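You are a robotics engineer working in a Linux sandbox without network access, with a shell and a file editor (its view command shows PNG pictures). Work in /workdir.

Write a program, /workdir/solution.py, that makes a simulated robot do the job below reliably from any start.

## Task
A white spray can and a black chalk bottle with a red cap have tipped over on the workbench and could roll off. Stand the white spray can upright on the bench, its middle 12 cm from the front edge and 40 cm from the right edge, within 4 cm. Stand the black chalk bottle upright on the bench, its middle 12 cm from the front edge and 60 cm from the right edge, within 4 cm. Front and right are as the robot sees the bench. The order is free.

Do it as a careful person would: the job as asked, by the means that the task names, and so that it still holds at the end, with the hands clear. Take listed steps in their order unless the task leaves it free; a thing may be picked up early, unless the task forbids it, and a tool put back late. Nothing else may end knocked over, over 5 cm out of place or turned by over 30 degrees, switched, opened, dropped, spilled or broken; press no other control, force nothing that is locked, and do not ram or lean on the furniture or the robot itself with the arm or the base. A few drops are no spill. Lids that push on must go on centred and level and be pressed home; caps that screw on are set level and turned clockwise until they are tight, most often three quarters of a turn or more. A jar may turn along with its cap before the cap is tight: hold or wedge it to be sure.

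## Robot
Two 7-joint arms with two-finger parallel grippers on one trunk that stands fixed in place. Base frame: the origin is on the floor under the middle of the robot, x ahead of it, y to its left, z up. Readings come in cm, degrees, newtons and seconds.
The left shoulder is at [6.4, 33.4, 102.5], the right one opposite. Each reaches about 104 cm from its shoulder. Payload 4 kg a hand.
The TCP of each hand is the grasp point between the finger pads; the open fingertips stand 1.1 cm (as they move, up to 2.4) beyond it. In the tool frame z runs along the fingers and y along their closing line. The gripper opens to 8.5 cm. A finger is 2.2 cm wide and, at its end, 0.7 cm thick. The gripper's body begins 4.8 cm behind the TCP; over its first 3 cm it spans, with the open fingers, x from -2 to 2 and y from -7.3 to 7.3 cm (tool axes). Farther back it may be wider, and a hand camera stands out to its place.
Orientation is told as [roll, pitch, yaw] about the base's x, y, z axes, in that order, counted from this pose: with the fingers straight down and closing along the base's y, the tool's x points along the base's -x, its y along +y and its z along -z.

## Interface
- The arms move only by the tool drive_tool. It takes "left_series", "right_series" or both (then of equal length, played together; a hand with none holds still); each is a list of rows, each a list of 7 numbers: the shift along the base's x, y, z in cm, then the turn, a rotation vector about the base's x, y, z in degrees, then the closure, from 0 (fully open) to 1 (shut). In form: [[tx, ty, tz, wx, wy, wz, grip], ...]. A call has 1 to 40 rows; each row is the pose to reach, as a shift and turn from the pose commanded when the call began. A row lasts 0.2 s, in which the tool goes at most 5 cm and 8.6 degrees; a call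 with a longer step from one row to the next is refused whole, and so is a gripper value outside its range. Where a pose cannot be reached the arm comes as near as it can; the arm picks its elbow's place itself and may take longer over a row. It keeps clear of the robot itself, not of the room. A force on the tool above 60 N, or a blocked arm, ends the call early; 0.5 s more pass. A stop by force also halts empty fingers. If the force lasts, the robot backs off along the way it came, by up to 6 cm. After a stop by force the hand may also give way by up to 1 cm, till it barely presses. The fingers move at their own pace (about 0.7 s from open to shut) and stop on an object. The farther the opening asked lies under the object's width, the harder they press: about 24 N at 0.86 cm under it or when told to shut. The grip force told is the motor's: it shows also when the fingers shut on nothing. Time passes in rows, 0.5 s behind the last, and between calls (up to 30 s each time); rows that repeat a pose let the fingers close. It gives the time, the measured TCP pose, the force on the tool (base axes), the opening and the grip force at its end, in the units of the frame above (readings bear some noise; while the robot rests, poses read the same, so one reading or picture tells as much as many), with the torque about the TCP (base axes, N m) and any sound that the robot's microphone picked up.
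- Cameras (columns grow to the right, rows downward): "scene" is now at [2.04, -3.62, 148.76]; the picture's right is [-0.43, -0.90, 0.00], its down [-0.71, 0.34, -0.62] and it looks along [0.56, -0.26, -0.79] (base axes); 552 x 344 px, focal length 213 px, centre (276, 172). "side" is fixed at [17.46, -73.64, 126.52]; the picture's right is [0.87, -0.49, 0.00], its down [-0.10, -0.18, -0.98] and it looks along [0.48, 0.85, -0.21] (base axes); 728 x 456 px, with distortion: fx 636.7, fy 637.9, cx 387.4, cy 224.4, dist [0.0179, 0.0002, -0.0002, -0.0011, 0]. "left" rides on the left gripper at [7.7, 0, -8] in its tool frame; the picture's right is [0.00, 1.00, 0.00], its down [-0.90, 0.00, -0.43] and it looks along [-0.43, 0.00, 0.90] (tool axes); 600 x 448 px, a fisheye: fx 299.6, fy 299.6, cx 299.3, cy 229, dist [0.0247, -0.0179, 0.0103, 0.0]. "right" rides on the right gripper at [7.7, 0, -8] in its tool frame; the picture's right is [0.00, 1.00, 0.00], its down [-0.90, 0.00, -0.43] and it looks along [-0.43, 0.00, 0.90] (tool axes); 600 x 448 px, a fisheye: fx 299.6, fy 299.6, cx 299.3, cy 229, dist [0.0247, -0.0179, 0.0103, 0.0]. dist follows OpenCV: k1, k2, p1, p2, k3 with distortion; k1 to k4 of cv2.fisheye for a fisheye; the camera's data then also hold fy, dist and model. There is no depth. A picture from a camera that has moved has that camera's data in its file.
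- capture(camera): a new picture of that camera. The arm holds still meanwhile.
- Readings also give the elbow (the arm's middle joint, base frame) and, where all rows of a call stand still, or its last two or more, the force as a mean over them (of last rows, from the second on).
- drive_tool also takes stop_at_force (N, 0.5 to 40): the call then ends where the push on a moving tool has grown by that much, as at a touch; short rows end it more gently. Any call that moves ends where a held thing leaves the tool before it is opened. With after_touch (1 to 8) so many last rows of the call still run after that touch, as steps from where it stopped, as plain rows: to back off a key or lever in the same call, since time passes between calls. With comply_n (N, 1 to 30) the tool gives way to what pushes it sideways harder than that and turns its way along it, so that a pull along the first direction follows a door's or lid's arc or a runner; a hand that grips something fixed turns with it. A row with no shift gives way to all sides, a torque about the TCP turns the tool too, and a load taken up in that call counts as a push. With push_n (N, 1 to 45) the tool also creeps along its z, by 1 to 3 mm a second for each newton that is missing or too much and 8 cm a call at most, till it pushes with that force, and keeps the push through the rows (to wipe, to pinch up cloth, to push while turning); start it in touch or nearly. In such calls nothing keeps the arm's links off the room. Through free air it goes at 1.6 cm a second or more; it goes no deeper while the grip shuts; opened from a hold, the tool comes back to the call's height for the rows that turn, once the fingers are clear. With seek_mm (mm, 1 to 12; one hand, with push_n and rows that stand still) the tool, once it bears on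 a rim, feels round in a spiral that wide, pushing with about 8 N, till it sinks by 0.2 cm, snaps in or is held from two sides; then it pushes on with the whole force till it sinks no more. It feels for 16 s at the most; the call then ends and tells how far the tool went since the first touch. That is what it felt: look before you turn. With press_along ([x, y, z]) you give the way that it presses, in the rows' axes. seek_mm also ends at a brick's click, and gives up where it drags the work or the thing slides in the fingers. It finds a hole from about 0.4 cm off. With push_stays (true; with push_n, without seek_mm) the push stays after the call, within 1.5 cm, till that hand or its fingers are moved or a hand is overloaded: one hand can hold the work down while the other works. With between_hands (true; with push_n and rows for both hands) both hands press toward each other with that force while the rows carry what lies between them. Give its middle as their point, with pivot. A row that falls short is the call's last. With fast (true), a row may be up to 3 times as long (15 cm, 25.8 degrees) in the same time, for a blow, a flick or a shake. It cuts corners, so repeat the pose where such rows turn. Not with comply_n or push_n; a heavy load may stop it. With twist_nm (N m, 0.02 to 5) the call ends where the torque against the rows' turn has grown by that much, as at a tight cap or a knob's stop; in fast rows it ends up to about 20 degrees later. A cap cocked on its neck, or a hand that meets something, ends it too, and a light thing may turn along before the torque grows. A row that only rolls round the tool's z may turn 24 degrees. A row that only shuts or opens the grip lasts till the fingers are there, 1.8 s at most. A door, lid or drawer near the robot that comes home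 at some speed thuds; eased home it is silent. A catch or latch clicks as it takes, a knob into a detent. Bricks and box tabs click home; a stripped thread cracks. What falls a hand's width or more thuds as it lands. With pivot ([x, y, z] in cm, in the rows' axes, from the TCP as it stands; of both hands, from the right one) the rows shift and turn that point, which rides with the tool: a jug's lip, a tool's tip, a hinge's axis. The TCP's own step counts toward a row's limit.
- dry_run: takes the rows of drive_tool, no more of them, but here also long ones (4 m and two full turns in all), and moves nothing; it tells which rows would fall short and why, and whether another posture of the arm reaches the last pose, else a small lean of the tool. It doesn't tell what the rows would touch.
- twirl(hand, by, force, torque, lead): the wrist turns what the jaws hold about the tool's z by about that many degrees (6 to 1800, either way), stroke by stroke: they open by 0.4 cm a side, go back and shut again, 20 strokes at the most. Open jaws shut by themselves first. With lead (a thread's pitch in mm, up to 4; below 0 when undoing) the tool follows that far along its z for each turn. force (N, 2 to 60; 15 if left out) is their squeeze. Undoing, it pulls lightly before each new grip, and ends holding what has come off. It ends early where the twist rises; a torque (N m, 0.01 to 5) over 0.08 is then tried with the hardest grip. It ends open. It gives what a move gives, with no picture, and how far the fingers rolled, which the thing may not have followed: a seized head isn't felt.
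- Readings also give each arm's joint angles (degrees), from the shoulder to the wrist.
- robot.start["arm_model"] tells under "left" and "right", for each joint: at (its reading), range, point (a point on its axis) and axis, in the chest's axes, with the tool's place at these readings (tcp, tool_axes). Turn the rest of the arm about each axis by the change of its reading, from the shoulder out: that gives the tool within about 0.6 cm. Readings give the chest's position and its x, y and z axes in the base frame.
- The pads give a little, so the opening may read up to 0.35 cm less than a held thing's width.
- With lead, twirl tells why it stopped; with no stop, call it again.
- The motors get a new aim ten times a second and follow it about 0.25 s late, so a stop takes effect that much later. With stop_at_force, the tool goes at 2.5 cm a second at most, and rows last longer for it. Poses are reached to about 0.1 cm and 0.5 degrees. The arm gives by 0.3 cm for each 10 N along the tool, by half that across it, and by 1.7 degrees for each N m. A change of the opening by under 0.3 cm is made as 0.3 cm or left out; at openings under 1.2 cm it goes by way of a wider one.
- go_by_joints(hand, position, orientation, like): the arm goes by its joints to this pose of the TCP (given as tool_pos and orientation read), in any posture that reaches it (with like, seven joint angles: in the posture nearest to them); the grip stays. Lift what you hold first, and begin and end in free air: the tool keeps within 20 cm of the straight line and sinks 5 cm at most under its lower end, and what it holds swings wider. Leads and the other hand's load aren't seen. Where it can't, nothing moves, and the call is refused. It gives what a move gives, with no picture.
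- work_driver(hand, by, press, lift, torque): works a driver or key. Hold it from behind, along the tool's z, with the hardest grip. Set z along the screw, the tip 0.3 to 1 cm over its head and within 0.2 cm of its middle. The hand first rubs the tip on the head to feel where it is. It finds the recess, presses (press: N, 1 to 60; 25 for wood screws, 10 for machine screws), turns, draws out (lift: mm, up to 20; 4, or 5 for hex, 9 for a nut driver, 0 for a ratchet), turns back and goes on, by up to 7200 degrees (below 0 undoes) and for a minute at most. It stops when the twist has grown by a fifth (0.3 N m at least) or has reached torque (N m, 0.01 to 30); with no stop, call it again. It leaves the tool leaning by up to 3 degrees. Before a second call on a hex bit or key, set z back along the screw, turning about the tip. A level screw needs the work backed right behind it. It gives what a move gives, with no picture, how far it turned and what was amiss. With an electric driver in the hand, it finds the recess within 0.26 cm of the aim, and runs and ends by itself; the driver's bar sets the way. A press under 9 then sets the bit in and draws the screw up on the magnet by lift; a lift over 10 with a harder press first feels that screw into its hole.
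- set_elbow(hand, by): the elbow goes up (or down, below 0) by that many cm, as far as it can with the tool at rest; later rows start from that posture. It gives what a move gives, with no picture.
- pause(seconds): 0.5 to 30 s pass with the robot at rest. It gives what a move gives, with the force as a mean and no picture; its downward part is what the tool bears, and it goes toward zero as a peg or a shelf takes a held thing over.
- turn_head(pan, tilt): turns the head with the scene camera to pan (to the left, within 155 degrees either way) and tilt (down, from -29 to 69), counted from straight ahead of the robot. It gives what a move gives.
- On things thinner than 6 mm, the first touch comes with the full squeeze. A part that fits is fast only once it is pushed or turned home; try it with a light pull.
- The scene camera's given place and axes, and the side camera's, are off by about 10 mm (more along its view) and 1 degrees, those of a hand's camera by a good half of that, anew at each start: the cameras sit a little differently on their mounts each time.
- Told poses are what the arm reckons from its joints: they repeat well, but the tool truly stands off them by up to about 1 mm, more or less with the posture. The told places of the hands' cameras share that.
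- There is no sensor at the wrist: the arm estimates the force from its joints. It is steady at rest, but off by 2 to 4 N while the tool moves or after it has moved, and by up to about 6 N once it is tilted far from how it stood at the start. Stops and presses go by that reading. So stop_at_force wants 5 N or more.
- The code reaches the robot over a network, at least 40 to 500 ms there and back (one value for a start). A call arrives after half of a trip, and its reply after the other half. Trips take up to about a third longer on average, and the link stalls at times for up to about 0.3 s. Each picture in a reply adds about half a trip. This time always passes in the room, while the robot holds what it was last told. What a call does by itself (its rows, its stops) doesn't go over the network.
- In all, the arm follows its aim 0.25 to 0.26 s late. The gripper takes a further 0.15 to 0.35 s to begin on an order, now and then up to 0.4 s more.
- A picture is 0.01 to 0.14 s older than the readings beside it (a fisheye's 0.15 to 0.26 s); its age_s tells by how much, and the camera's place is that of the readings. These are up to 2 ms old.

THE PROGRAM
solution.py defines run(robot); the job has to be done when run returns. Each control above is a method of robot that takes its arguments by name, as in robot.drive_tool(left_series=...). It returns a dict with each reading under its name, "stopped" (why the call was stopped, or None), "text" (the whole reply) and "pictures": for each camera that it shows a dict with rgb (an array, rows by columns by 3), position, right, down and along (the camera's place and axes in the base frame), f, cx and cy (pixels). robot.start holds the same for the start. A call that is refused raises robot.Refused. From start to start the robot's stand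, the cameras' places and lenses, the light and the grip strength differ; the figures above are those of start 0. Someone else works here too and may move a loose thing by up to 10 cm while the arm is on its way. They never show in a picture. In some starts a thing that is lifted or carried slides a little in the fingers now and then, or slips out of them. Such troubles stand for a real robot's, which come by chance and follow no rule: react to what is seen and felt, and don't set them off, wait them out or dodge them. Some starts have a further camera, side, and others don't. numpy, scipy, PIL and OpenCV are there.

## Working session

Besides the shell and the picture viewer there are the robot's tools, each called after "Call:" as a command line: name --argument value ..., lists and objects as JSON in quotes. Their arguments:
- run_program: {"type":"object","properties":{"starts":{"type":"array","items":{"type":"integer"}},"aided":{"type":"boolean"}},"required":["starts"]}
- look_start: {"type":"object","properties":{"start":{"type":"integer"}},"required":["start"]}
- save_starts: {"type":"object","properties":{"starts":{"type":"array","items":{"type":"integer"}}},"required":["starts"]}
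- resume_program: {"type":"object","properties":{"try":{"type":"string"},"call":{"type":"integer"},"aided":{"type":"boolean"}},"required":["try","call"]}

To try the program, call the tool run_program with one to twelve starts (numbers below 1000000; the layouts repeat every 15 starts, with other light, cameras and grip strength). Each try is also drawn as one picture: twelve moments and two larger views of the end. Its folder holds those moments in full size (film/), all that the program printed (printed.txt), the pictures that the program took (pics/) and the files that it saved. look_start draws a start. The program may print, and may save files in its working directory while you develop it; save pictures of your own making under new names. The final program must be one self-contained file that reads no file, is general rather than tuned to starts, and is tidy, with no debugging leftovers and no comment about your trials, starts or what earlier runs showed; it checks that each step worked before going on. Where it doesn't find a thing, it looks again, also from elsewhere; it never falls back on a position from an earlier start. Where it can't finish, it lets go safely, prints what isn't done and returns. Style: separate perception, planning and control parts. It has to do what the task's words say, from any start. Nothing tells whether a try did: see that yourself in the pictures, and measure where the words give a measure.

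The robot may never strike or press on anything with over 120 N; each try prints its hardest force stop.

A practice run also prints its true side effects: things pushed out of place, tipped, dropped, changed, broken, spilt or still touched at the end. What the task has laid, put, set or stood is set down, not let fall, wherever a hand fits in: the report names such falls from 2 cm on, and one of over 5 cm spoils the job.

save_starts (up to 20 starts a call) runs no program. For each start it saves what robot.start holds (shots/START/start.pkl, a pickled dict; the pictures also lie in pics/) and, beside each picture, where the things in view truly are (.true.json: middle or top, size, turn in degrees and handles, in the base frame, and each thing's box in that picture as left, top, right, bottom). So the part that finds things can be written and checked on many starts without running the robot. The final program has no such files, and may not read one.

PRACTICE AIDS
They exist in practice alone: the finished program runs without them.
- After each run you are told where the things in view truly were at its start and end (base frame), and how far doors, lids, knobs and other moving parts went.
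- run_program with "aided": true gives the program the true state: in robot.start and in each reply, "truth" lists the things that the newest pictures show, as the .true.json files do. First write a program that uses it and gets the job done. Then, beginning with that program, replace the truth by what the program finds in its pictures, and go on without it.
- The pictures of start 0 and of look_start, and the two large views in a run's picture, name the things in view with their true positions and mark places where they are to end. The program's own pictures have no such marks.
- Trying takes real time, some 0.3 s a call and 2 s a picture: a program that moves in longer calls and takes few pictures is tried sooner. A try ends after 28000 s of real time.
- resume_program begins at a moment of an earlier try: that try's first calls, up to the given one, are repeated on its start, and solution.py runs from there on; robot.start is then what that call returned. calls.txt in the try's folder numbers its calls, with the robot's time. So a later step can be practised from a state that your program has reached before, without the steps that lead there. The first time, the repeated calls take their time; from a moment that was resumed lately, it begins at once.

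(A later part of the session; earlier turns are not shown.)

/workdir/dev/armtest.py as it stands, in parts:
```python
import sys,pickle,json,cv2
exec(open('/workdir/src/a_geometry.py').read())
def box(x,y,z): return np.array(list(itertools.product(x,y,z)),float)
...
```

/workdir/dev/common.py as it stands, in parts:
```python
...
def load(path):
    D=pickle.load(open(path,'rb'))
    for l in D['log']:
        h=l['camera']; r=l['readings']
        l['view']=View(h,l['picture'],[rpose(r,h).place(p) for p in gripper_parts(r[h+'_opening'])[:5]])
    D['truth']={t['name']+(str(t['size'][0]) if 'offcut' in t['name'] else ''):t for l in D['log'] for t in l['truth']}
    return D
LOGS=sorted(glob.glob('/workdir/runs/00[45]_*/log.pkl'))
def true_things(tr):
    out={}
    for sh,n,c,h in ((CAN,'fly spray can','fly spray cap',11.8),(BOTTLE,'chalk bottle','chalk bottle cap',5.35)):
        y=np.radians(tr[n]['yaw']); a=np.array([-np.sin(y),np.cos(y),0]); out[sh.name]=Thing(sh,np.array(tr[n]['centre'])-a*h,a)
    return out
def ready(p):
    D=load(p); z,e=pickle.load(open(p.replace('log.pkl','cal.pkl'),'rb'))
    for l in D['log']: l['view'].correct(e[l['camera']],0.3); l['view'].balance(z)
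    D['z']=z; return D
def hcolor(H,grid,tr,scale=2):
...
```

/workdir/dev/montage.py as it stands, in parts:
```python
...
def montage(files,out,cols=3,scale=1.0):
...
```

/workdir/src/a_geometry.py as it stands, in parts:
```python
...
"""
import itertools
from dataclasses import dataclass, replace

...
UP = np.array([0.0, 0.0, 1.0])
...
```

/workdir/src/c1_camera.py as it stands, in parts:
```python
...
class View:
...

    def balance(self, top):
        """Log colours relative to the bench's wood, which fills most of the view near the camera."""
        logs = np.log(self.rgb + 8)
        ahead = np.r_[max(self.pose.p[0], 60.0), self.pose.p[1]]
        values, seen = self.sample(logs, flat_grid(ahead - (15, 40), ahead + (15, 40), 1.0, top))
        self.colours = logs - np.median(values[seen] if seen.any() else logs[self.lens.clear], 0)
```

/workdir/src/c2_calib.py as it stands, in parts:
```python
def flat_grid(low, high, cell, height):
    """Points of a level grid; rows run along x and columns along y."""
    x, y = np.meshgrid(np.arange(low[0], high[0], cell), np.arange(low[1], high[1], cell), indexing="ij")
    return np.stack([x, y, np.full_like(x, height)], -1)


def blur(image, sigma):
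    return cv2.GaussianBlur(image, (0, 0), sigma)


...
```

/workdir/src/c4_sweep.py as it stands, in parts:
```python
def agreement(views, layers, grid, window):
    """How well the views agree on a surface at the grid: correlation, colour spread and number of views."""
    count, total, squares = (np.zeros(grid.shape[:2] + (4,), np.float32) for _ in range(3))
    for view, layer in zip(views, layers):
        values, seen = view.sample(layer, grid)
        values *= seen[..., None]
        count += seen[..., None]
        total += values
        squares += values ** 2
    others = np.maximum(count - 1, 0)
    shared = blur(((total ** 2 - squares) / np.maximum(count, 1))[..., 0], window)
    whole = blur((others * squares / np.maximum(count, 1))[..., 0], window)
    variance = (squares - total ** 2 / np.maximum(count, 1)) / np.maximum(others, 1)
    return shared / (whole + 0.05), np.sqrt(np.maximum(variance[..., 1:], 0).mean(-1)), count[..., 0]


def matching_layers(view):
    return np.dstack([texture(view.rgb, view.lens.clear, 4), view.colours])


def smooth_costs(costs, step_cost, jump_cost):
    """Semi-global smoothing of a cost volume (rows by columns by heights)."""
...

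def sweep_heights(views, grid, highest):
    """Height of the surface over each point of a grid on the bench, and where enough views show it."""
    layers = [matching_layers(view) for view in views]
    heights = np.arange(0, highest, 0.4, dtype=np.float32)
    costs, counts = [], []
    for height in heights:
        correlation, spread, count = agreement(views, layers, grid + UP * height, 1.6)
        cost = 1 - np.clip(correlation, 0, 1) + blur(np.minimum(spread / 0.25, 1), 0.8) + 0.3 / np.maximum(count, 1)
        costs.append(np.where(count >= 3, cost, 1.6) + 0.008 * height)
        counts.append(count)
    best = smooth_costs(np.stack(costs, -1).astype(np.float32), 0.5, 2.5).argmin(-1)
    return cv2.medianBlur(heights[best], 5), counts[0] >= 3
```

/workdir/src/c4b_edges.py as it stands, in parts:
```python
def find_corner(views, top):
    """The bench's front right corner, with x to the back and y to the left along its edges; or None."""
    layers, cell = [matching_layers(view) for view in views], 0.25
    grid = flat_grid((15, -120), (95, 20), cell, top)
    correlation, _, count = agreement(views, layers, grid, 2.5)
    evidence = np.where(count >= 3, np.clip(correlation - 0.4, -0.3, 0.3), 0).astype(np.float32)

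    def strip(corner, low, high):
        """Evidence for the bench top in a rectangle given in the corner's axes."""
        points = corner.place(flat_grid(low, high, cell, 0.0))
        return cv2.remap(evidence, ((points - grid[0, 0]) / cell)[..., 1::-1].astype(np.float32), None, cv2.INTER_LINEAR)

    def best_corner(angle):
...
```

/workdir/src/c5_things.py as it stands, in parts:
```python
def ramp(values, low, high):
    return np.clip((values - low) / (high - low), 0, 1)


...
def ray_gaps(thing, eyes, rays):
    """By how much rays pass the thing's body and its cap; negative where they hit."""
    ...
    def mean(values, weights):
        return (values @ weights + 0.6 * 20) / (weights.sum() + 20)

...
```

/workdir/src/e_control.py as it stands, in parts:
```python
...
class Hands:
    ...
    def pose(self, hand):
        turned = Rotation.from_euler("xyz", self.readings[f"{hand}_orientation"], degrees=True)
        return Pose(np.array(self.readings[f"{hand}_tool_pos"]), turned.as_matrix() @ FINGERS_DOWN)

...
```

```bash
cd /workdir; cat dev/t_dsm.py dev/montage.py; python - <<'EOF'
import pickle
D=pickle.load(open('runs/004_start0/log.pkl','rb'))
tr={t['name']+str(t.get('size')):t for l in D['log'] for t in l['truth']}
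for k,t in tr.items(): print({a:b for a,b in t.items() if a!='box'})
import numpy as np
for l in D['log']: print(l['tag'],l['camera'],np.round(l['picture']['position'],1),np.round(l['picture']['along'],2))
EOF
```

```text
from common import *
ims=[]
for p in LOGS:
    D=ready(p); V=[l['view'] for l in D['log']]; c=np.array(D['truth']['chalk bottle']['centre'])
    g=flat_grid(c-25,c+25,.25,D['z']); t=time.time(); H,ok=sweep_heights(V[15:],g,14); print(time.time()-t)
    ims.append(hcolor(H*ok,g,D['truth'],3))
montage(ims,'m1.png',3)
ims=[]
for p in LOGS:
    D=ready(p); V=[l['view'] for l in D['log']]
    g=flat_grid((35,-80),(115,70),.5,D['z']); t=time.time(); H,ok=sweep_heights(V[:10],g,28); print(time.time()-t)
    ims.append(hcolor(H*ok,g,D['truth'],2))
montage(ims,'m2.png',3)
import sys,cv2,numpy as np
def montage(files,out,cols=3,scale=1.0):
    ims=[cv2.imread(f) if isinstance(f,str) else f for f in files]
    ims=[cv2.resize(i,None,fx=scale,fy=scale,interpolation=cv2.INTER_AREA if scale<1 else cv2.INTER_CUBIC) for i in ims]
    h=max(i.shape[0] for i in ims); w=max(i.shape[1] for i in ims)
    rows=(len(ims)+cols-1)//cols
    M=np.zeros((rows*h,cols*w,3),np.uint8)
    for k,i in enumerate(ims):
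        M[k//cols*h:k//cols*h+i.shape[0],k%cols*w:k%cols*w+i.shape[1]]=i
    cv2.imwrite(out,M)
if __name__=='__main__':
    montage(sys.argv[4:],sys.argv[1],int(sys.argv[2]),float(sys.argv[3]))
{'name': 'fly spray can', 'centre': [72.3, -5.7, 91.1], 'size': [6.2, 6.2, 23.6], 'yaw': 39.0, 'tilt': 90, 'foot_top_z': [87.5, 94.7]}
{'name': 'assembly bench', 'top': [87.0, 30.0, 88.0], 'size': [196.0, 86.0], 'yaw': 90.0}
{'name': 'chalk bottle', 'centre': [80.2, 8.4, 90.5], 'size': [5.2, 5.2, 10.7], 'yaw': -159.0, 'tilt': 90, 'foot_top_z': [87.0, 94.1]}
{'name': 'floor offcut', 'centre': [59.0, 17.0, 88.9], 'size': [34.0, 4.2, 1.9], 'yaw': 90.0, 'tilt': 0, 'foot_top_z': [88.0, 89.9]}
{'name': 'floor offcut', 'centre': [65.0, -25.0, 88.9], 'size': [42.0, 3.0, 1.9], 'yaw': 90.0, 'tilt': 0, 'foot_top_z': [88.0, 89.9]}
{'name': 'fly spray cap', 'centre': [65.3, 3.0, 91.1], 'size': [6.1, 6.0, 4.8], 'yaw': 39.0, 'tilt': 90, 'foot_top_z': [87.5, 94.7]}
{'name': 'waste elbow', 'centre': [69.6, 17.4, 90.3], 'size': [9.2, 9.2, 4.6], 'yaw': 89.0, 'tilt': 0, 'foot_top_z': [88.0, 92.6]}
{'name': 'dowel', 'centre': [86.4, 9.0, 92.7], 'moves': 'slides', 'axis': [0.0, 0.0, -1.0], 'now': 0.0, 'shut_open': [0.0, 1.4]}
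{'name': 'dowelled rail', 'centre': [86.5, 17.0, 89.6], 'size': [24.0, 4.5, 3.2], 'yaw': 90.0, 'tilt': 0, 'foot_top_z': [88.0, 91.2]}
{'name': 'chalk bottle cap', 'centre': [81.8, 3.9, 90.5], 'size': [3.1, 3.0, 2.2], 'yaw': -159.0, 'tilt': 90, 'foot_top_z': [88.5, 92.6]}
{'name': 'bench impact driver chuck', 'centre': [82.4, 64.5, 109.6], 'moves': 'turns', 'axis': [0.34, -0.94, 0.0], 'pivot': [81.8, 66.0, 109.6], 'now': -0.0, 'shut_open': [0.0, 360.0]}
{'name': 'bench impact driver trigger', 'centre': [80.9, 68.5, 105.0], 'handles': [[81.1, 67.9, 105.0]], 'moves': 'slides', 'axis': [-0.34, 0.94, 0.0], 'now': -0.0, 'shut_open': [0.0, 0.7]}
{'name': 'bench impact driver direction switch', 'centre': [80.5, 70.7, 106.7], 'handles': [[78.4, 69.9, 106.7]], 'moves': 'slides', 'axis': [0.94, 0.34, 0.0], 'now': 0.4, 'shut_open': [-0.4, 0.4]}
{'name': 'bench impact driver', 'centre': [80.0, 71.0, 103.2], 'size': [11.0, 6.8, 18.7], 'yaw': -70.0, 'tilt': 180, 'foot_top_z': [93.8, 112.5]}
{'name': 'bench drill chuck', 'centre': [85.0, -41.7, 109.6], 'moves': 'turns', 'axis': [0.34, 0.94, 0.0], 'pivot': [84.3, -43.6, 109.6], 'now': -0.0, 'shut_open': [0.0, 360.0]}
{'name': 'cross-head screwdriver', 'centre': [74.3, -22.3, 89.2], 'size': [19.8, 2.8, 2.8], 'yaw': 110.0, 'tilt': 15, 'foot_top_z': [87.3, 91.1]}
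{'name': 'bench drill direction switch', 'centre': [81.8, -49.4, 106.7], 'handles': [[84.0, -50.2, 106.7]], 'moves': 'slides', 'axis': [-0.94, 0.34, 0.0], 'now': 0.4, 'shut_open': [-0.4, 0.4]}
{'name': 'bench drill trigger', 'centre': [82.9, -47.5, 105.0], 'handles': [[83.1, -46.9, 105.0]], 'moves': 'slides', 'axis': [-0.34, -0.94, 0.0], 'now': -0.0, 'shut_open': [0.0, 0.7]}
{'name': 'bench drill', 'centre': [81.9, -50.1, 103.2], 'size': [13.7, 6.8, 18.7], 'yaw': 70.0, 'tilt': 180, 'foot_top_z': [93.8, 112.5]}
{'name': 'old batten', 'centre': [86.0, -14.0, 89.7], 'size': [30.0, 4.2, 3.5], 'yaw': 94.0, 'tilt': 0, 'foot_top_z': [88.0, 91.5]}
{'name': 'battery', 'centre': [82.2, -49.5, 90.9], 'size': [11.4, 7.4, 5.8], 'yaw': 70.0, 'tilt': 180, 'foot_top_z': [88.0, 93.8]}
{'name': 'second old screw head', 'centre': [85.3, -4.0, 91.5], 'moves': 'turns', 'axis': [0.0, 0.0, -1.0], 'pivot': [85.3, -4.0, 91.6], 'now': -0.0, 'shut_open': [0.0, 360.0]}
{'name': 'first old screw head', 'centre': [86.7, -24.0, 91.5], 'moves': 'turns', 'axis': [0.0, 0.0, -1.0], 'pivot': [86.7, -24.0, 91.6], 'now': -0.0, 'shut_open': [0.0, 360.0]}
{'name': 'carpenter pencil', 'centre': [96.1, 7.5, 88.4], 'size': [15.0, 1.4, 0.8], 'yaw': 98.0, 'tilt': 0, 'foot_top_z': [88.0, 88.8]}
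{'name': 'front right screw', 'centre': [109.0, 7.8, 111.0], 'moves': 'slides', 'axis': [0.0, 0.0, -1.0], 'now': 0.0, 'shut_open': [0.0, 2.2]}
{'name': 'cam lock', 'centre': [91.0, 43.0, 89.1], 'moves': 'turns', 'axis': [0.0, 0.0, -1.0], 'pivot': [91.0, 43.0, 89.7], 'now': 0.0, 'shut_open': [0.0, 180.0]}
{'name': 'top board', 'centre': [115.0, 22.0, 109.2], 'size': [30.0, 20.0, 1.6], 'yaw': 90.0, 'tilt': 0, 'foot_top_z': [108.4, 110.0]}
{'name': 'drawer side', 'centre': [89.0, 49.0, 88.8], 'size': [20.0, 12.0, 1.6], 'yaw': -90.0, 'tilt': 0, 'foot_top_z': [88.0, 89.6]}
{'name': 'drawer back', 'centre': [94.2, 49.0, 92.5], 'size': [20.0, 4.8, 9.0], 'yaw': -90.0, 'tilt': 0, 'foot_top_z': [88.0, 97.0]}
survey left [ 44.9  29.7 135.8] [ 0.06 -0.01 -1.  ]
survey left [ 52.5  16.5 132.3] [-0.11 -0.32 -0.94]
survey left [ 60.3  17.6 133.2] [ 0.21  0.2  -0.96]
survey left [ 55.8  53.1 132.8] [ 0.05 -0.24 -0.97]
survey left [ 40.7  47.2 133.5] [ 0.08  0.27 -0.96]
survey right [ 44.9 -29.7 135.7] [ 0.05  0.   -1.  ]
survey right [ 52.3 -16.6 132.1] [-0.1   0.33 -0.94]
survey right [ 60.3 -17.5 133.2] [ 0.21 -0.2  -0.96]
survey right [ 55.7 -53.1 132.6] [ 0.05  0.24 -0.97]
survey right [ 40.7 -47.1 133.4] [ 0.07 -0.28 -0.96]
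fly spray can left [ 72.3  -1.7 119.4] [-0.04  0.02 -1.  ]
fly spray can left [ 56.7   3.3 119.5] [ 0.18 -0.1  -0.98]
fly spray can left [ 72.3  12.2 119.5] [-0.04  0.01 -1.  ]
fly spray can left [ 56.7 -14.6 119.5] [-0.04  0.03 -1.  ]
fly spray can left [ 61.4  -5.6 119.5] [ 0.24  0.21 -0.95]
chalk bottle left [ 78.2  11.8 116.8] [-0.05  0.01 -1.  ]
chalk bottle left [ 71.1  23.9 117. ] [-0.04  0.01 -1.  ]
chalk bottle left [ 62.2   8.4 116.9] [ 0.18 -0.08 -0.98]
chalk bottle left [ 74.7  -1.2 116.8] [-0.04  0.02 -1.  ]
chalk bottle left [ 64.8  17.5 116.9] [ 0.19 -0.06 -0.98]
```

```bash
cd /workdir; python - <<'EOF'
s=open('src/a_geometry.py').read()
s=s.replace("import itertools\n","import copy\nimport itertools\n")
open('src/a_geometry.py','w').write(s)
s=open('src/c1_camera.py').read()
s=s.replace('''    def balance(self, top):''','''    def without(self, things):
        """The same view, but blind to the pixels that show these things."""
        view = copy.copy(self)
        view.lens = copy.copy(self.lens)
        for thing in things:
            gaps = ray_gaps(thing, self.pose.p, self.lens.all_rays @ self.pose.R.T)
            view.lens.clear = view.lens.clear & (np.minimum(*gaps) > 0.25)
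        return view

    def balance(self, top):''')
open('src/c1_camera.py','w').write(s)
s=open('src/c4_sweep.py').read()
i=s.index('def sweep_heights')
s=s[:i]+'''def sweep_heights(views, grid, highest):
    """Height of the surface over each point of a grid on the bench."""
    layers = [matching_layers(view) for view in views]
    heights = np.arange(0, highest, 0.4, dtype=np.float32)
    costs = []
    for height in heights:
        correlation, spread, count = agreement(views, layers, grid + UP * height, 1.6)
        cost = 1 - np.clip(correlation, 0, 1) + blur(np.minimum(spread / 0.25, 1), 0.8)
        trust = ramp(count, 1, 4)
        costs.append(trust * cost + (1 - trust) * UNK + SLOPE * height)
    best = smooth_costs(np.stack(costs, -1).astype(np.float32), 0.5, 2.5).argmin(-1)
    return cv2.medianBlur(heights[best], 5)
UNK=0.85; SLOPE=0.008
'''
open('src/c4_sweep.py','w').write(s)
EOF
cat > dev/t_dsm.py <<'EOF'
from common import *
ims=[];im2=[]
for p in LOGS:
    D=ready(p); T=true_things(D['truth']).values(); V=[l['view'].without(T) for l in D['log']]; c=np.array(D['truth']['chalk bottle']['centre'])
    g=flat_grid(c-20,c+20,.25,D['z']); t=time.time(); H=sweep_heights(V[15:],g,14); print(time.time()-t)
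    ims.append(hcolor(H,g,D['truth'],3))
    g=flat_grid((35,-80),(115,70),.5,D['z']); t=time.time(); H=sweep_heights(V[:10],g,28); print(time.time()-t)
    im2.append(hcolor(H,g,D['truth'],2))
montage(ims,'m1.png',3)
montage(im2,'m2.png',3)
EOF
cd dev; python t_dsm.py
```

```text
0.4047238826751709
2.2584705352783203
0.35439229011535645
2.2552926540374756
0.35875797271728516
2.1826884746551514
0.4083085060119629
2.3906803131103516
0.39638233184814453
2.389172077178955
0.39586925506591797
2.2295286655426025
```

View /workdir/dev/m1.png

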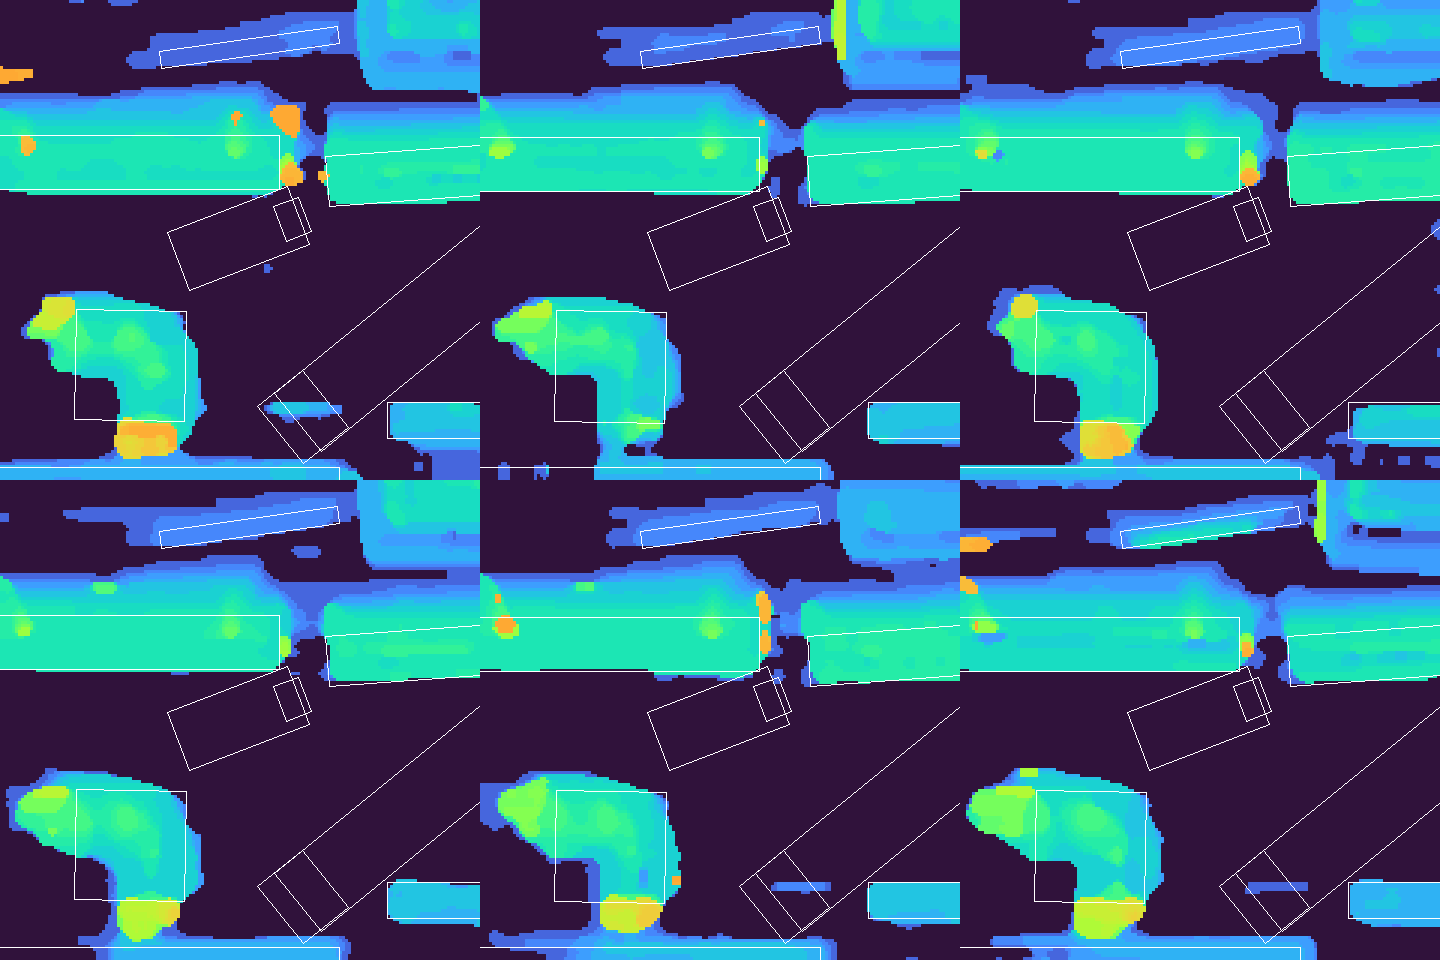

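View /workdir/dev/m2.png

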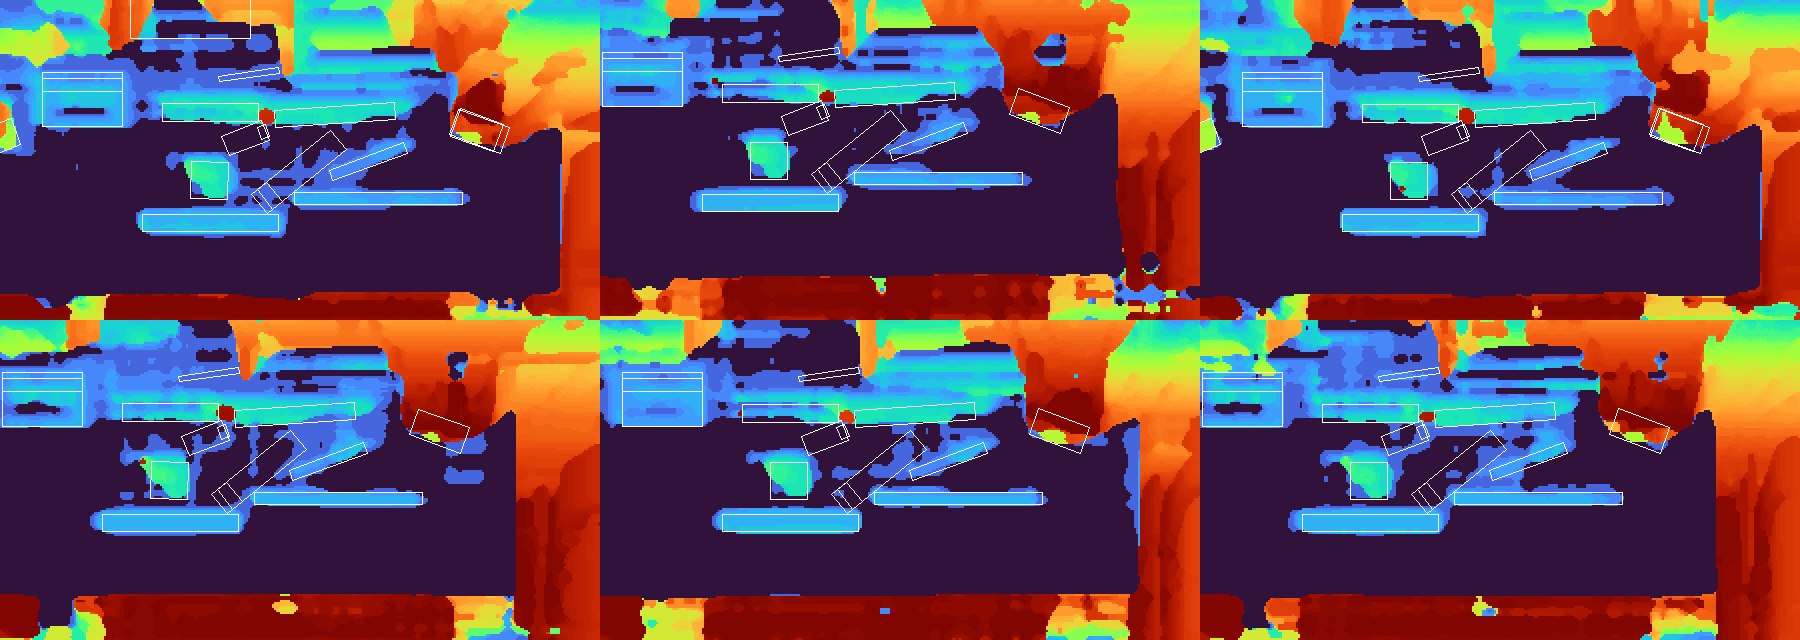

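```bash
cd /workdir; python - <<'EOF'
s=open('src/c4_sweep.py').read()
s=s.replace('''    """How well the views agree on a surface at the grid: correlation, colour spread and number of views."""''','''    """How the views agree on a surface at the grid: correlation, colour, colour spread and number of views."""''')
s=s.replace('''    return shared / (whole + 0.05), np.sqrt(np.maximum(variance[..., 1:], 0).mean(-1)), count[..., 0]''','''    colour = (total / np.maximum(count, 1))[..., 1:]
    return shared / (whole + 0.05), colour, np.sqrt(np.maximum(variance[..., 1:], 0).mean(-1)), count[..., 0]''')
i=s.index('        correlation, spread, count =')
j=s.index('    best = smooth')
s=s[:i]+'''        correlation, colour, spread, count = agreement(views, layers, grid + UP * height, 1.6)
        not_wood = ramp(np.maximum(np.ptp(colour, axis=-1), -0.3 * colour[..., 1]), 0.15, 0.35)
        support = np.maximum(ramp(correlation, 0.1, 0.9), 0.6 * not_wood) * blur(ramp(spread, 0.3, 0.05), 0.8)
        trust = ramp(count, 1, 4)
        costs.append(trust * (1 - support) + (1 - trust) * UNK + SLOPE * height)
'''+s[j:].replace("0.5, 2.5","STEP, JUMP").replace("UNK=0.85; SLOPE=0.008","UNK=0.75; SLOPE=0.006; STEP=0.3; JUMP=1.8")
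open('src/c4_sweep.py','w').write(s)
s=open('src/c4b_edges.py').read()
s=s.replace("correlation, _, count =","correlation, _, _, count =")
open('src/c4b_edges.py','w').write(s)
EOF
cd dev; python t_dsm.py
```

```text
0.4430243968963623
2.4642975330352783
0.4417426586151123
2.563593626022339
0.4510328769683838
2.514639377593994
0.4724860191345215
2.5367724895477295
0.46921396255493164
2.5132017135620117
0.42676782608032227
2.4118523597717285
```

```bash
cd /workdir/dev; python -c "
import cv2,numpy as np
a=cv2.imread('m1.png');b=cv2.imread('m2.png')
a=cv2.resize(a,None,fx=.75,fy=.75);b=cv2.resize(b,None,fx=a.shape[1]/b.shape[1],fy=a.shape[1]/b.shape[1])
cv2.imwrite('m3.png',np.vstack([a,b]))"
```

```text
(no output)
```

View /workdir/dev/m3.png

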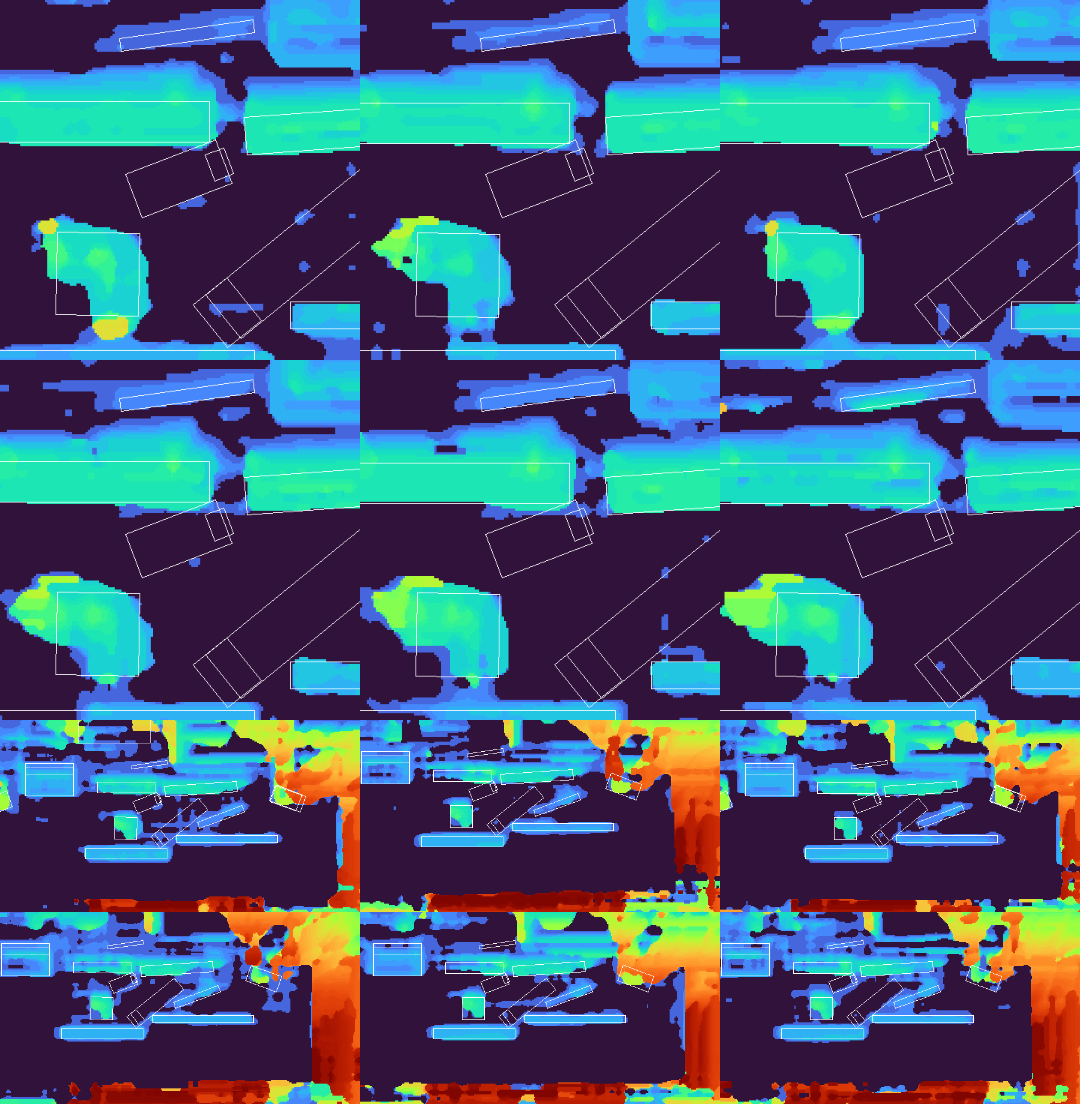

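```bash
cd /workdir/dev; python - <<'EOF'
from common import *
for p in LOGS[:4]:
    D=ready(p)
    print(p)
    print(np.array([np.exp(np.log(l['view'].rgb[0,0]+8)-l['view'].colours[0,0]) for l in D['log']]).round().astype(int).T)
EOF
```

```text
/workdir/runs/004_start0/log.pkl
[[164 152 154 156 180 197 176 174 180 176 151 171 158 157 152 157 159 156 140 166]
 [142 131 134 133 155 179 160 158 163 159 132 149 138 134 132 136 138 135 121 145]
 [119 109 111 111 129 150 134 133 134 131 111 124 117 111 110 114 118 113 100 122]]
/workdir/runs/005_start1/log.pkl
[[249 251 259 262 259 237 259 260 221 217 247 246 251 241 238 254 261 262 230 262]
 [202 199 209 225 214 191 211 210 174 172 199 199 199 196 187 204 218 230 184 227]
 [155 151 160 173 164 114 126 127 105 102 154 151 151 152 141 158 170 179 142 178]]
/workdir/runs/005_start15/log.pkl
[[231 214 235 253 250 234 253 244 222 226 218 221 239 224 224 205 249 221 213 238]
 [204 185 204 232 228 203 221 211 190 193 187 191 211 191 193 177 222 194 183 212]
 [163 147 163 188 184 161 176 169 149 151 151 152 170 151 155 142 179 154 145 170]]
/workdir/runs/005_start16/log.pkl
[[165 155 151 173 175 162 158 164 137 150 146 150 149 159 145 167 179 166 150 149]
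 [143 132 130 150 152 145 143 148 122 133 127 129 127 138 125 145 157 145 129 131]
 [111 102 100 117 118 114 113 117  97 106  99 100  98 108  98 113 124 113 101 102]]
```

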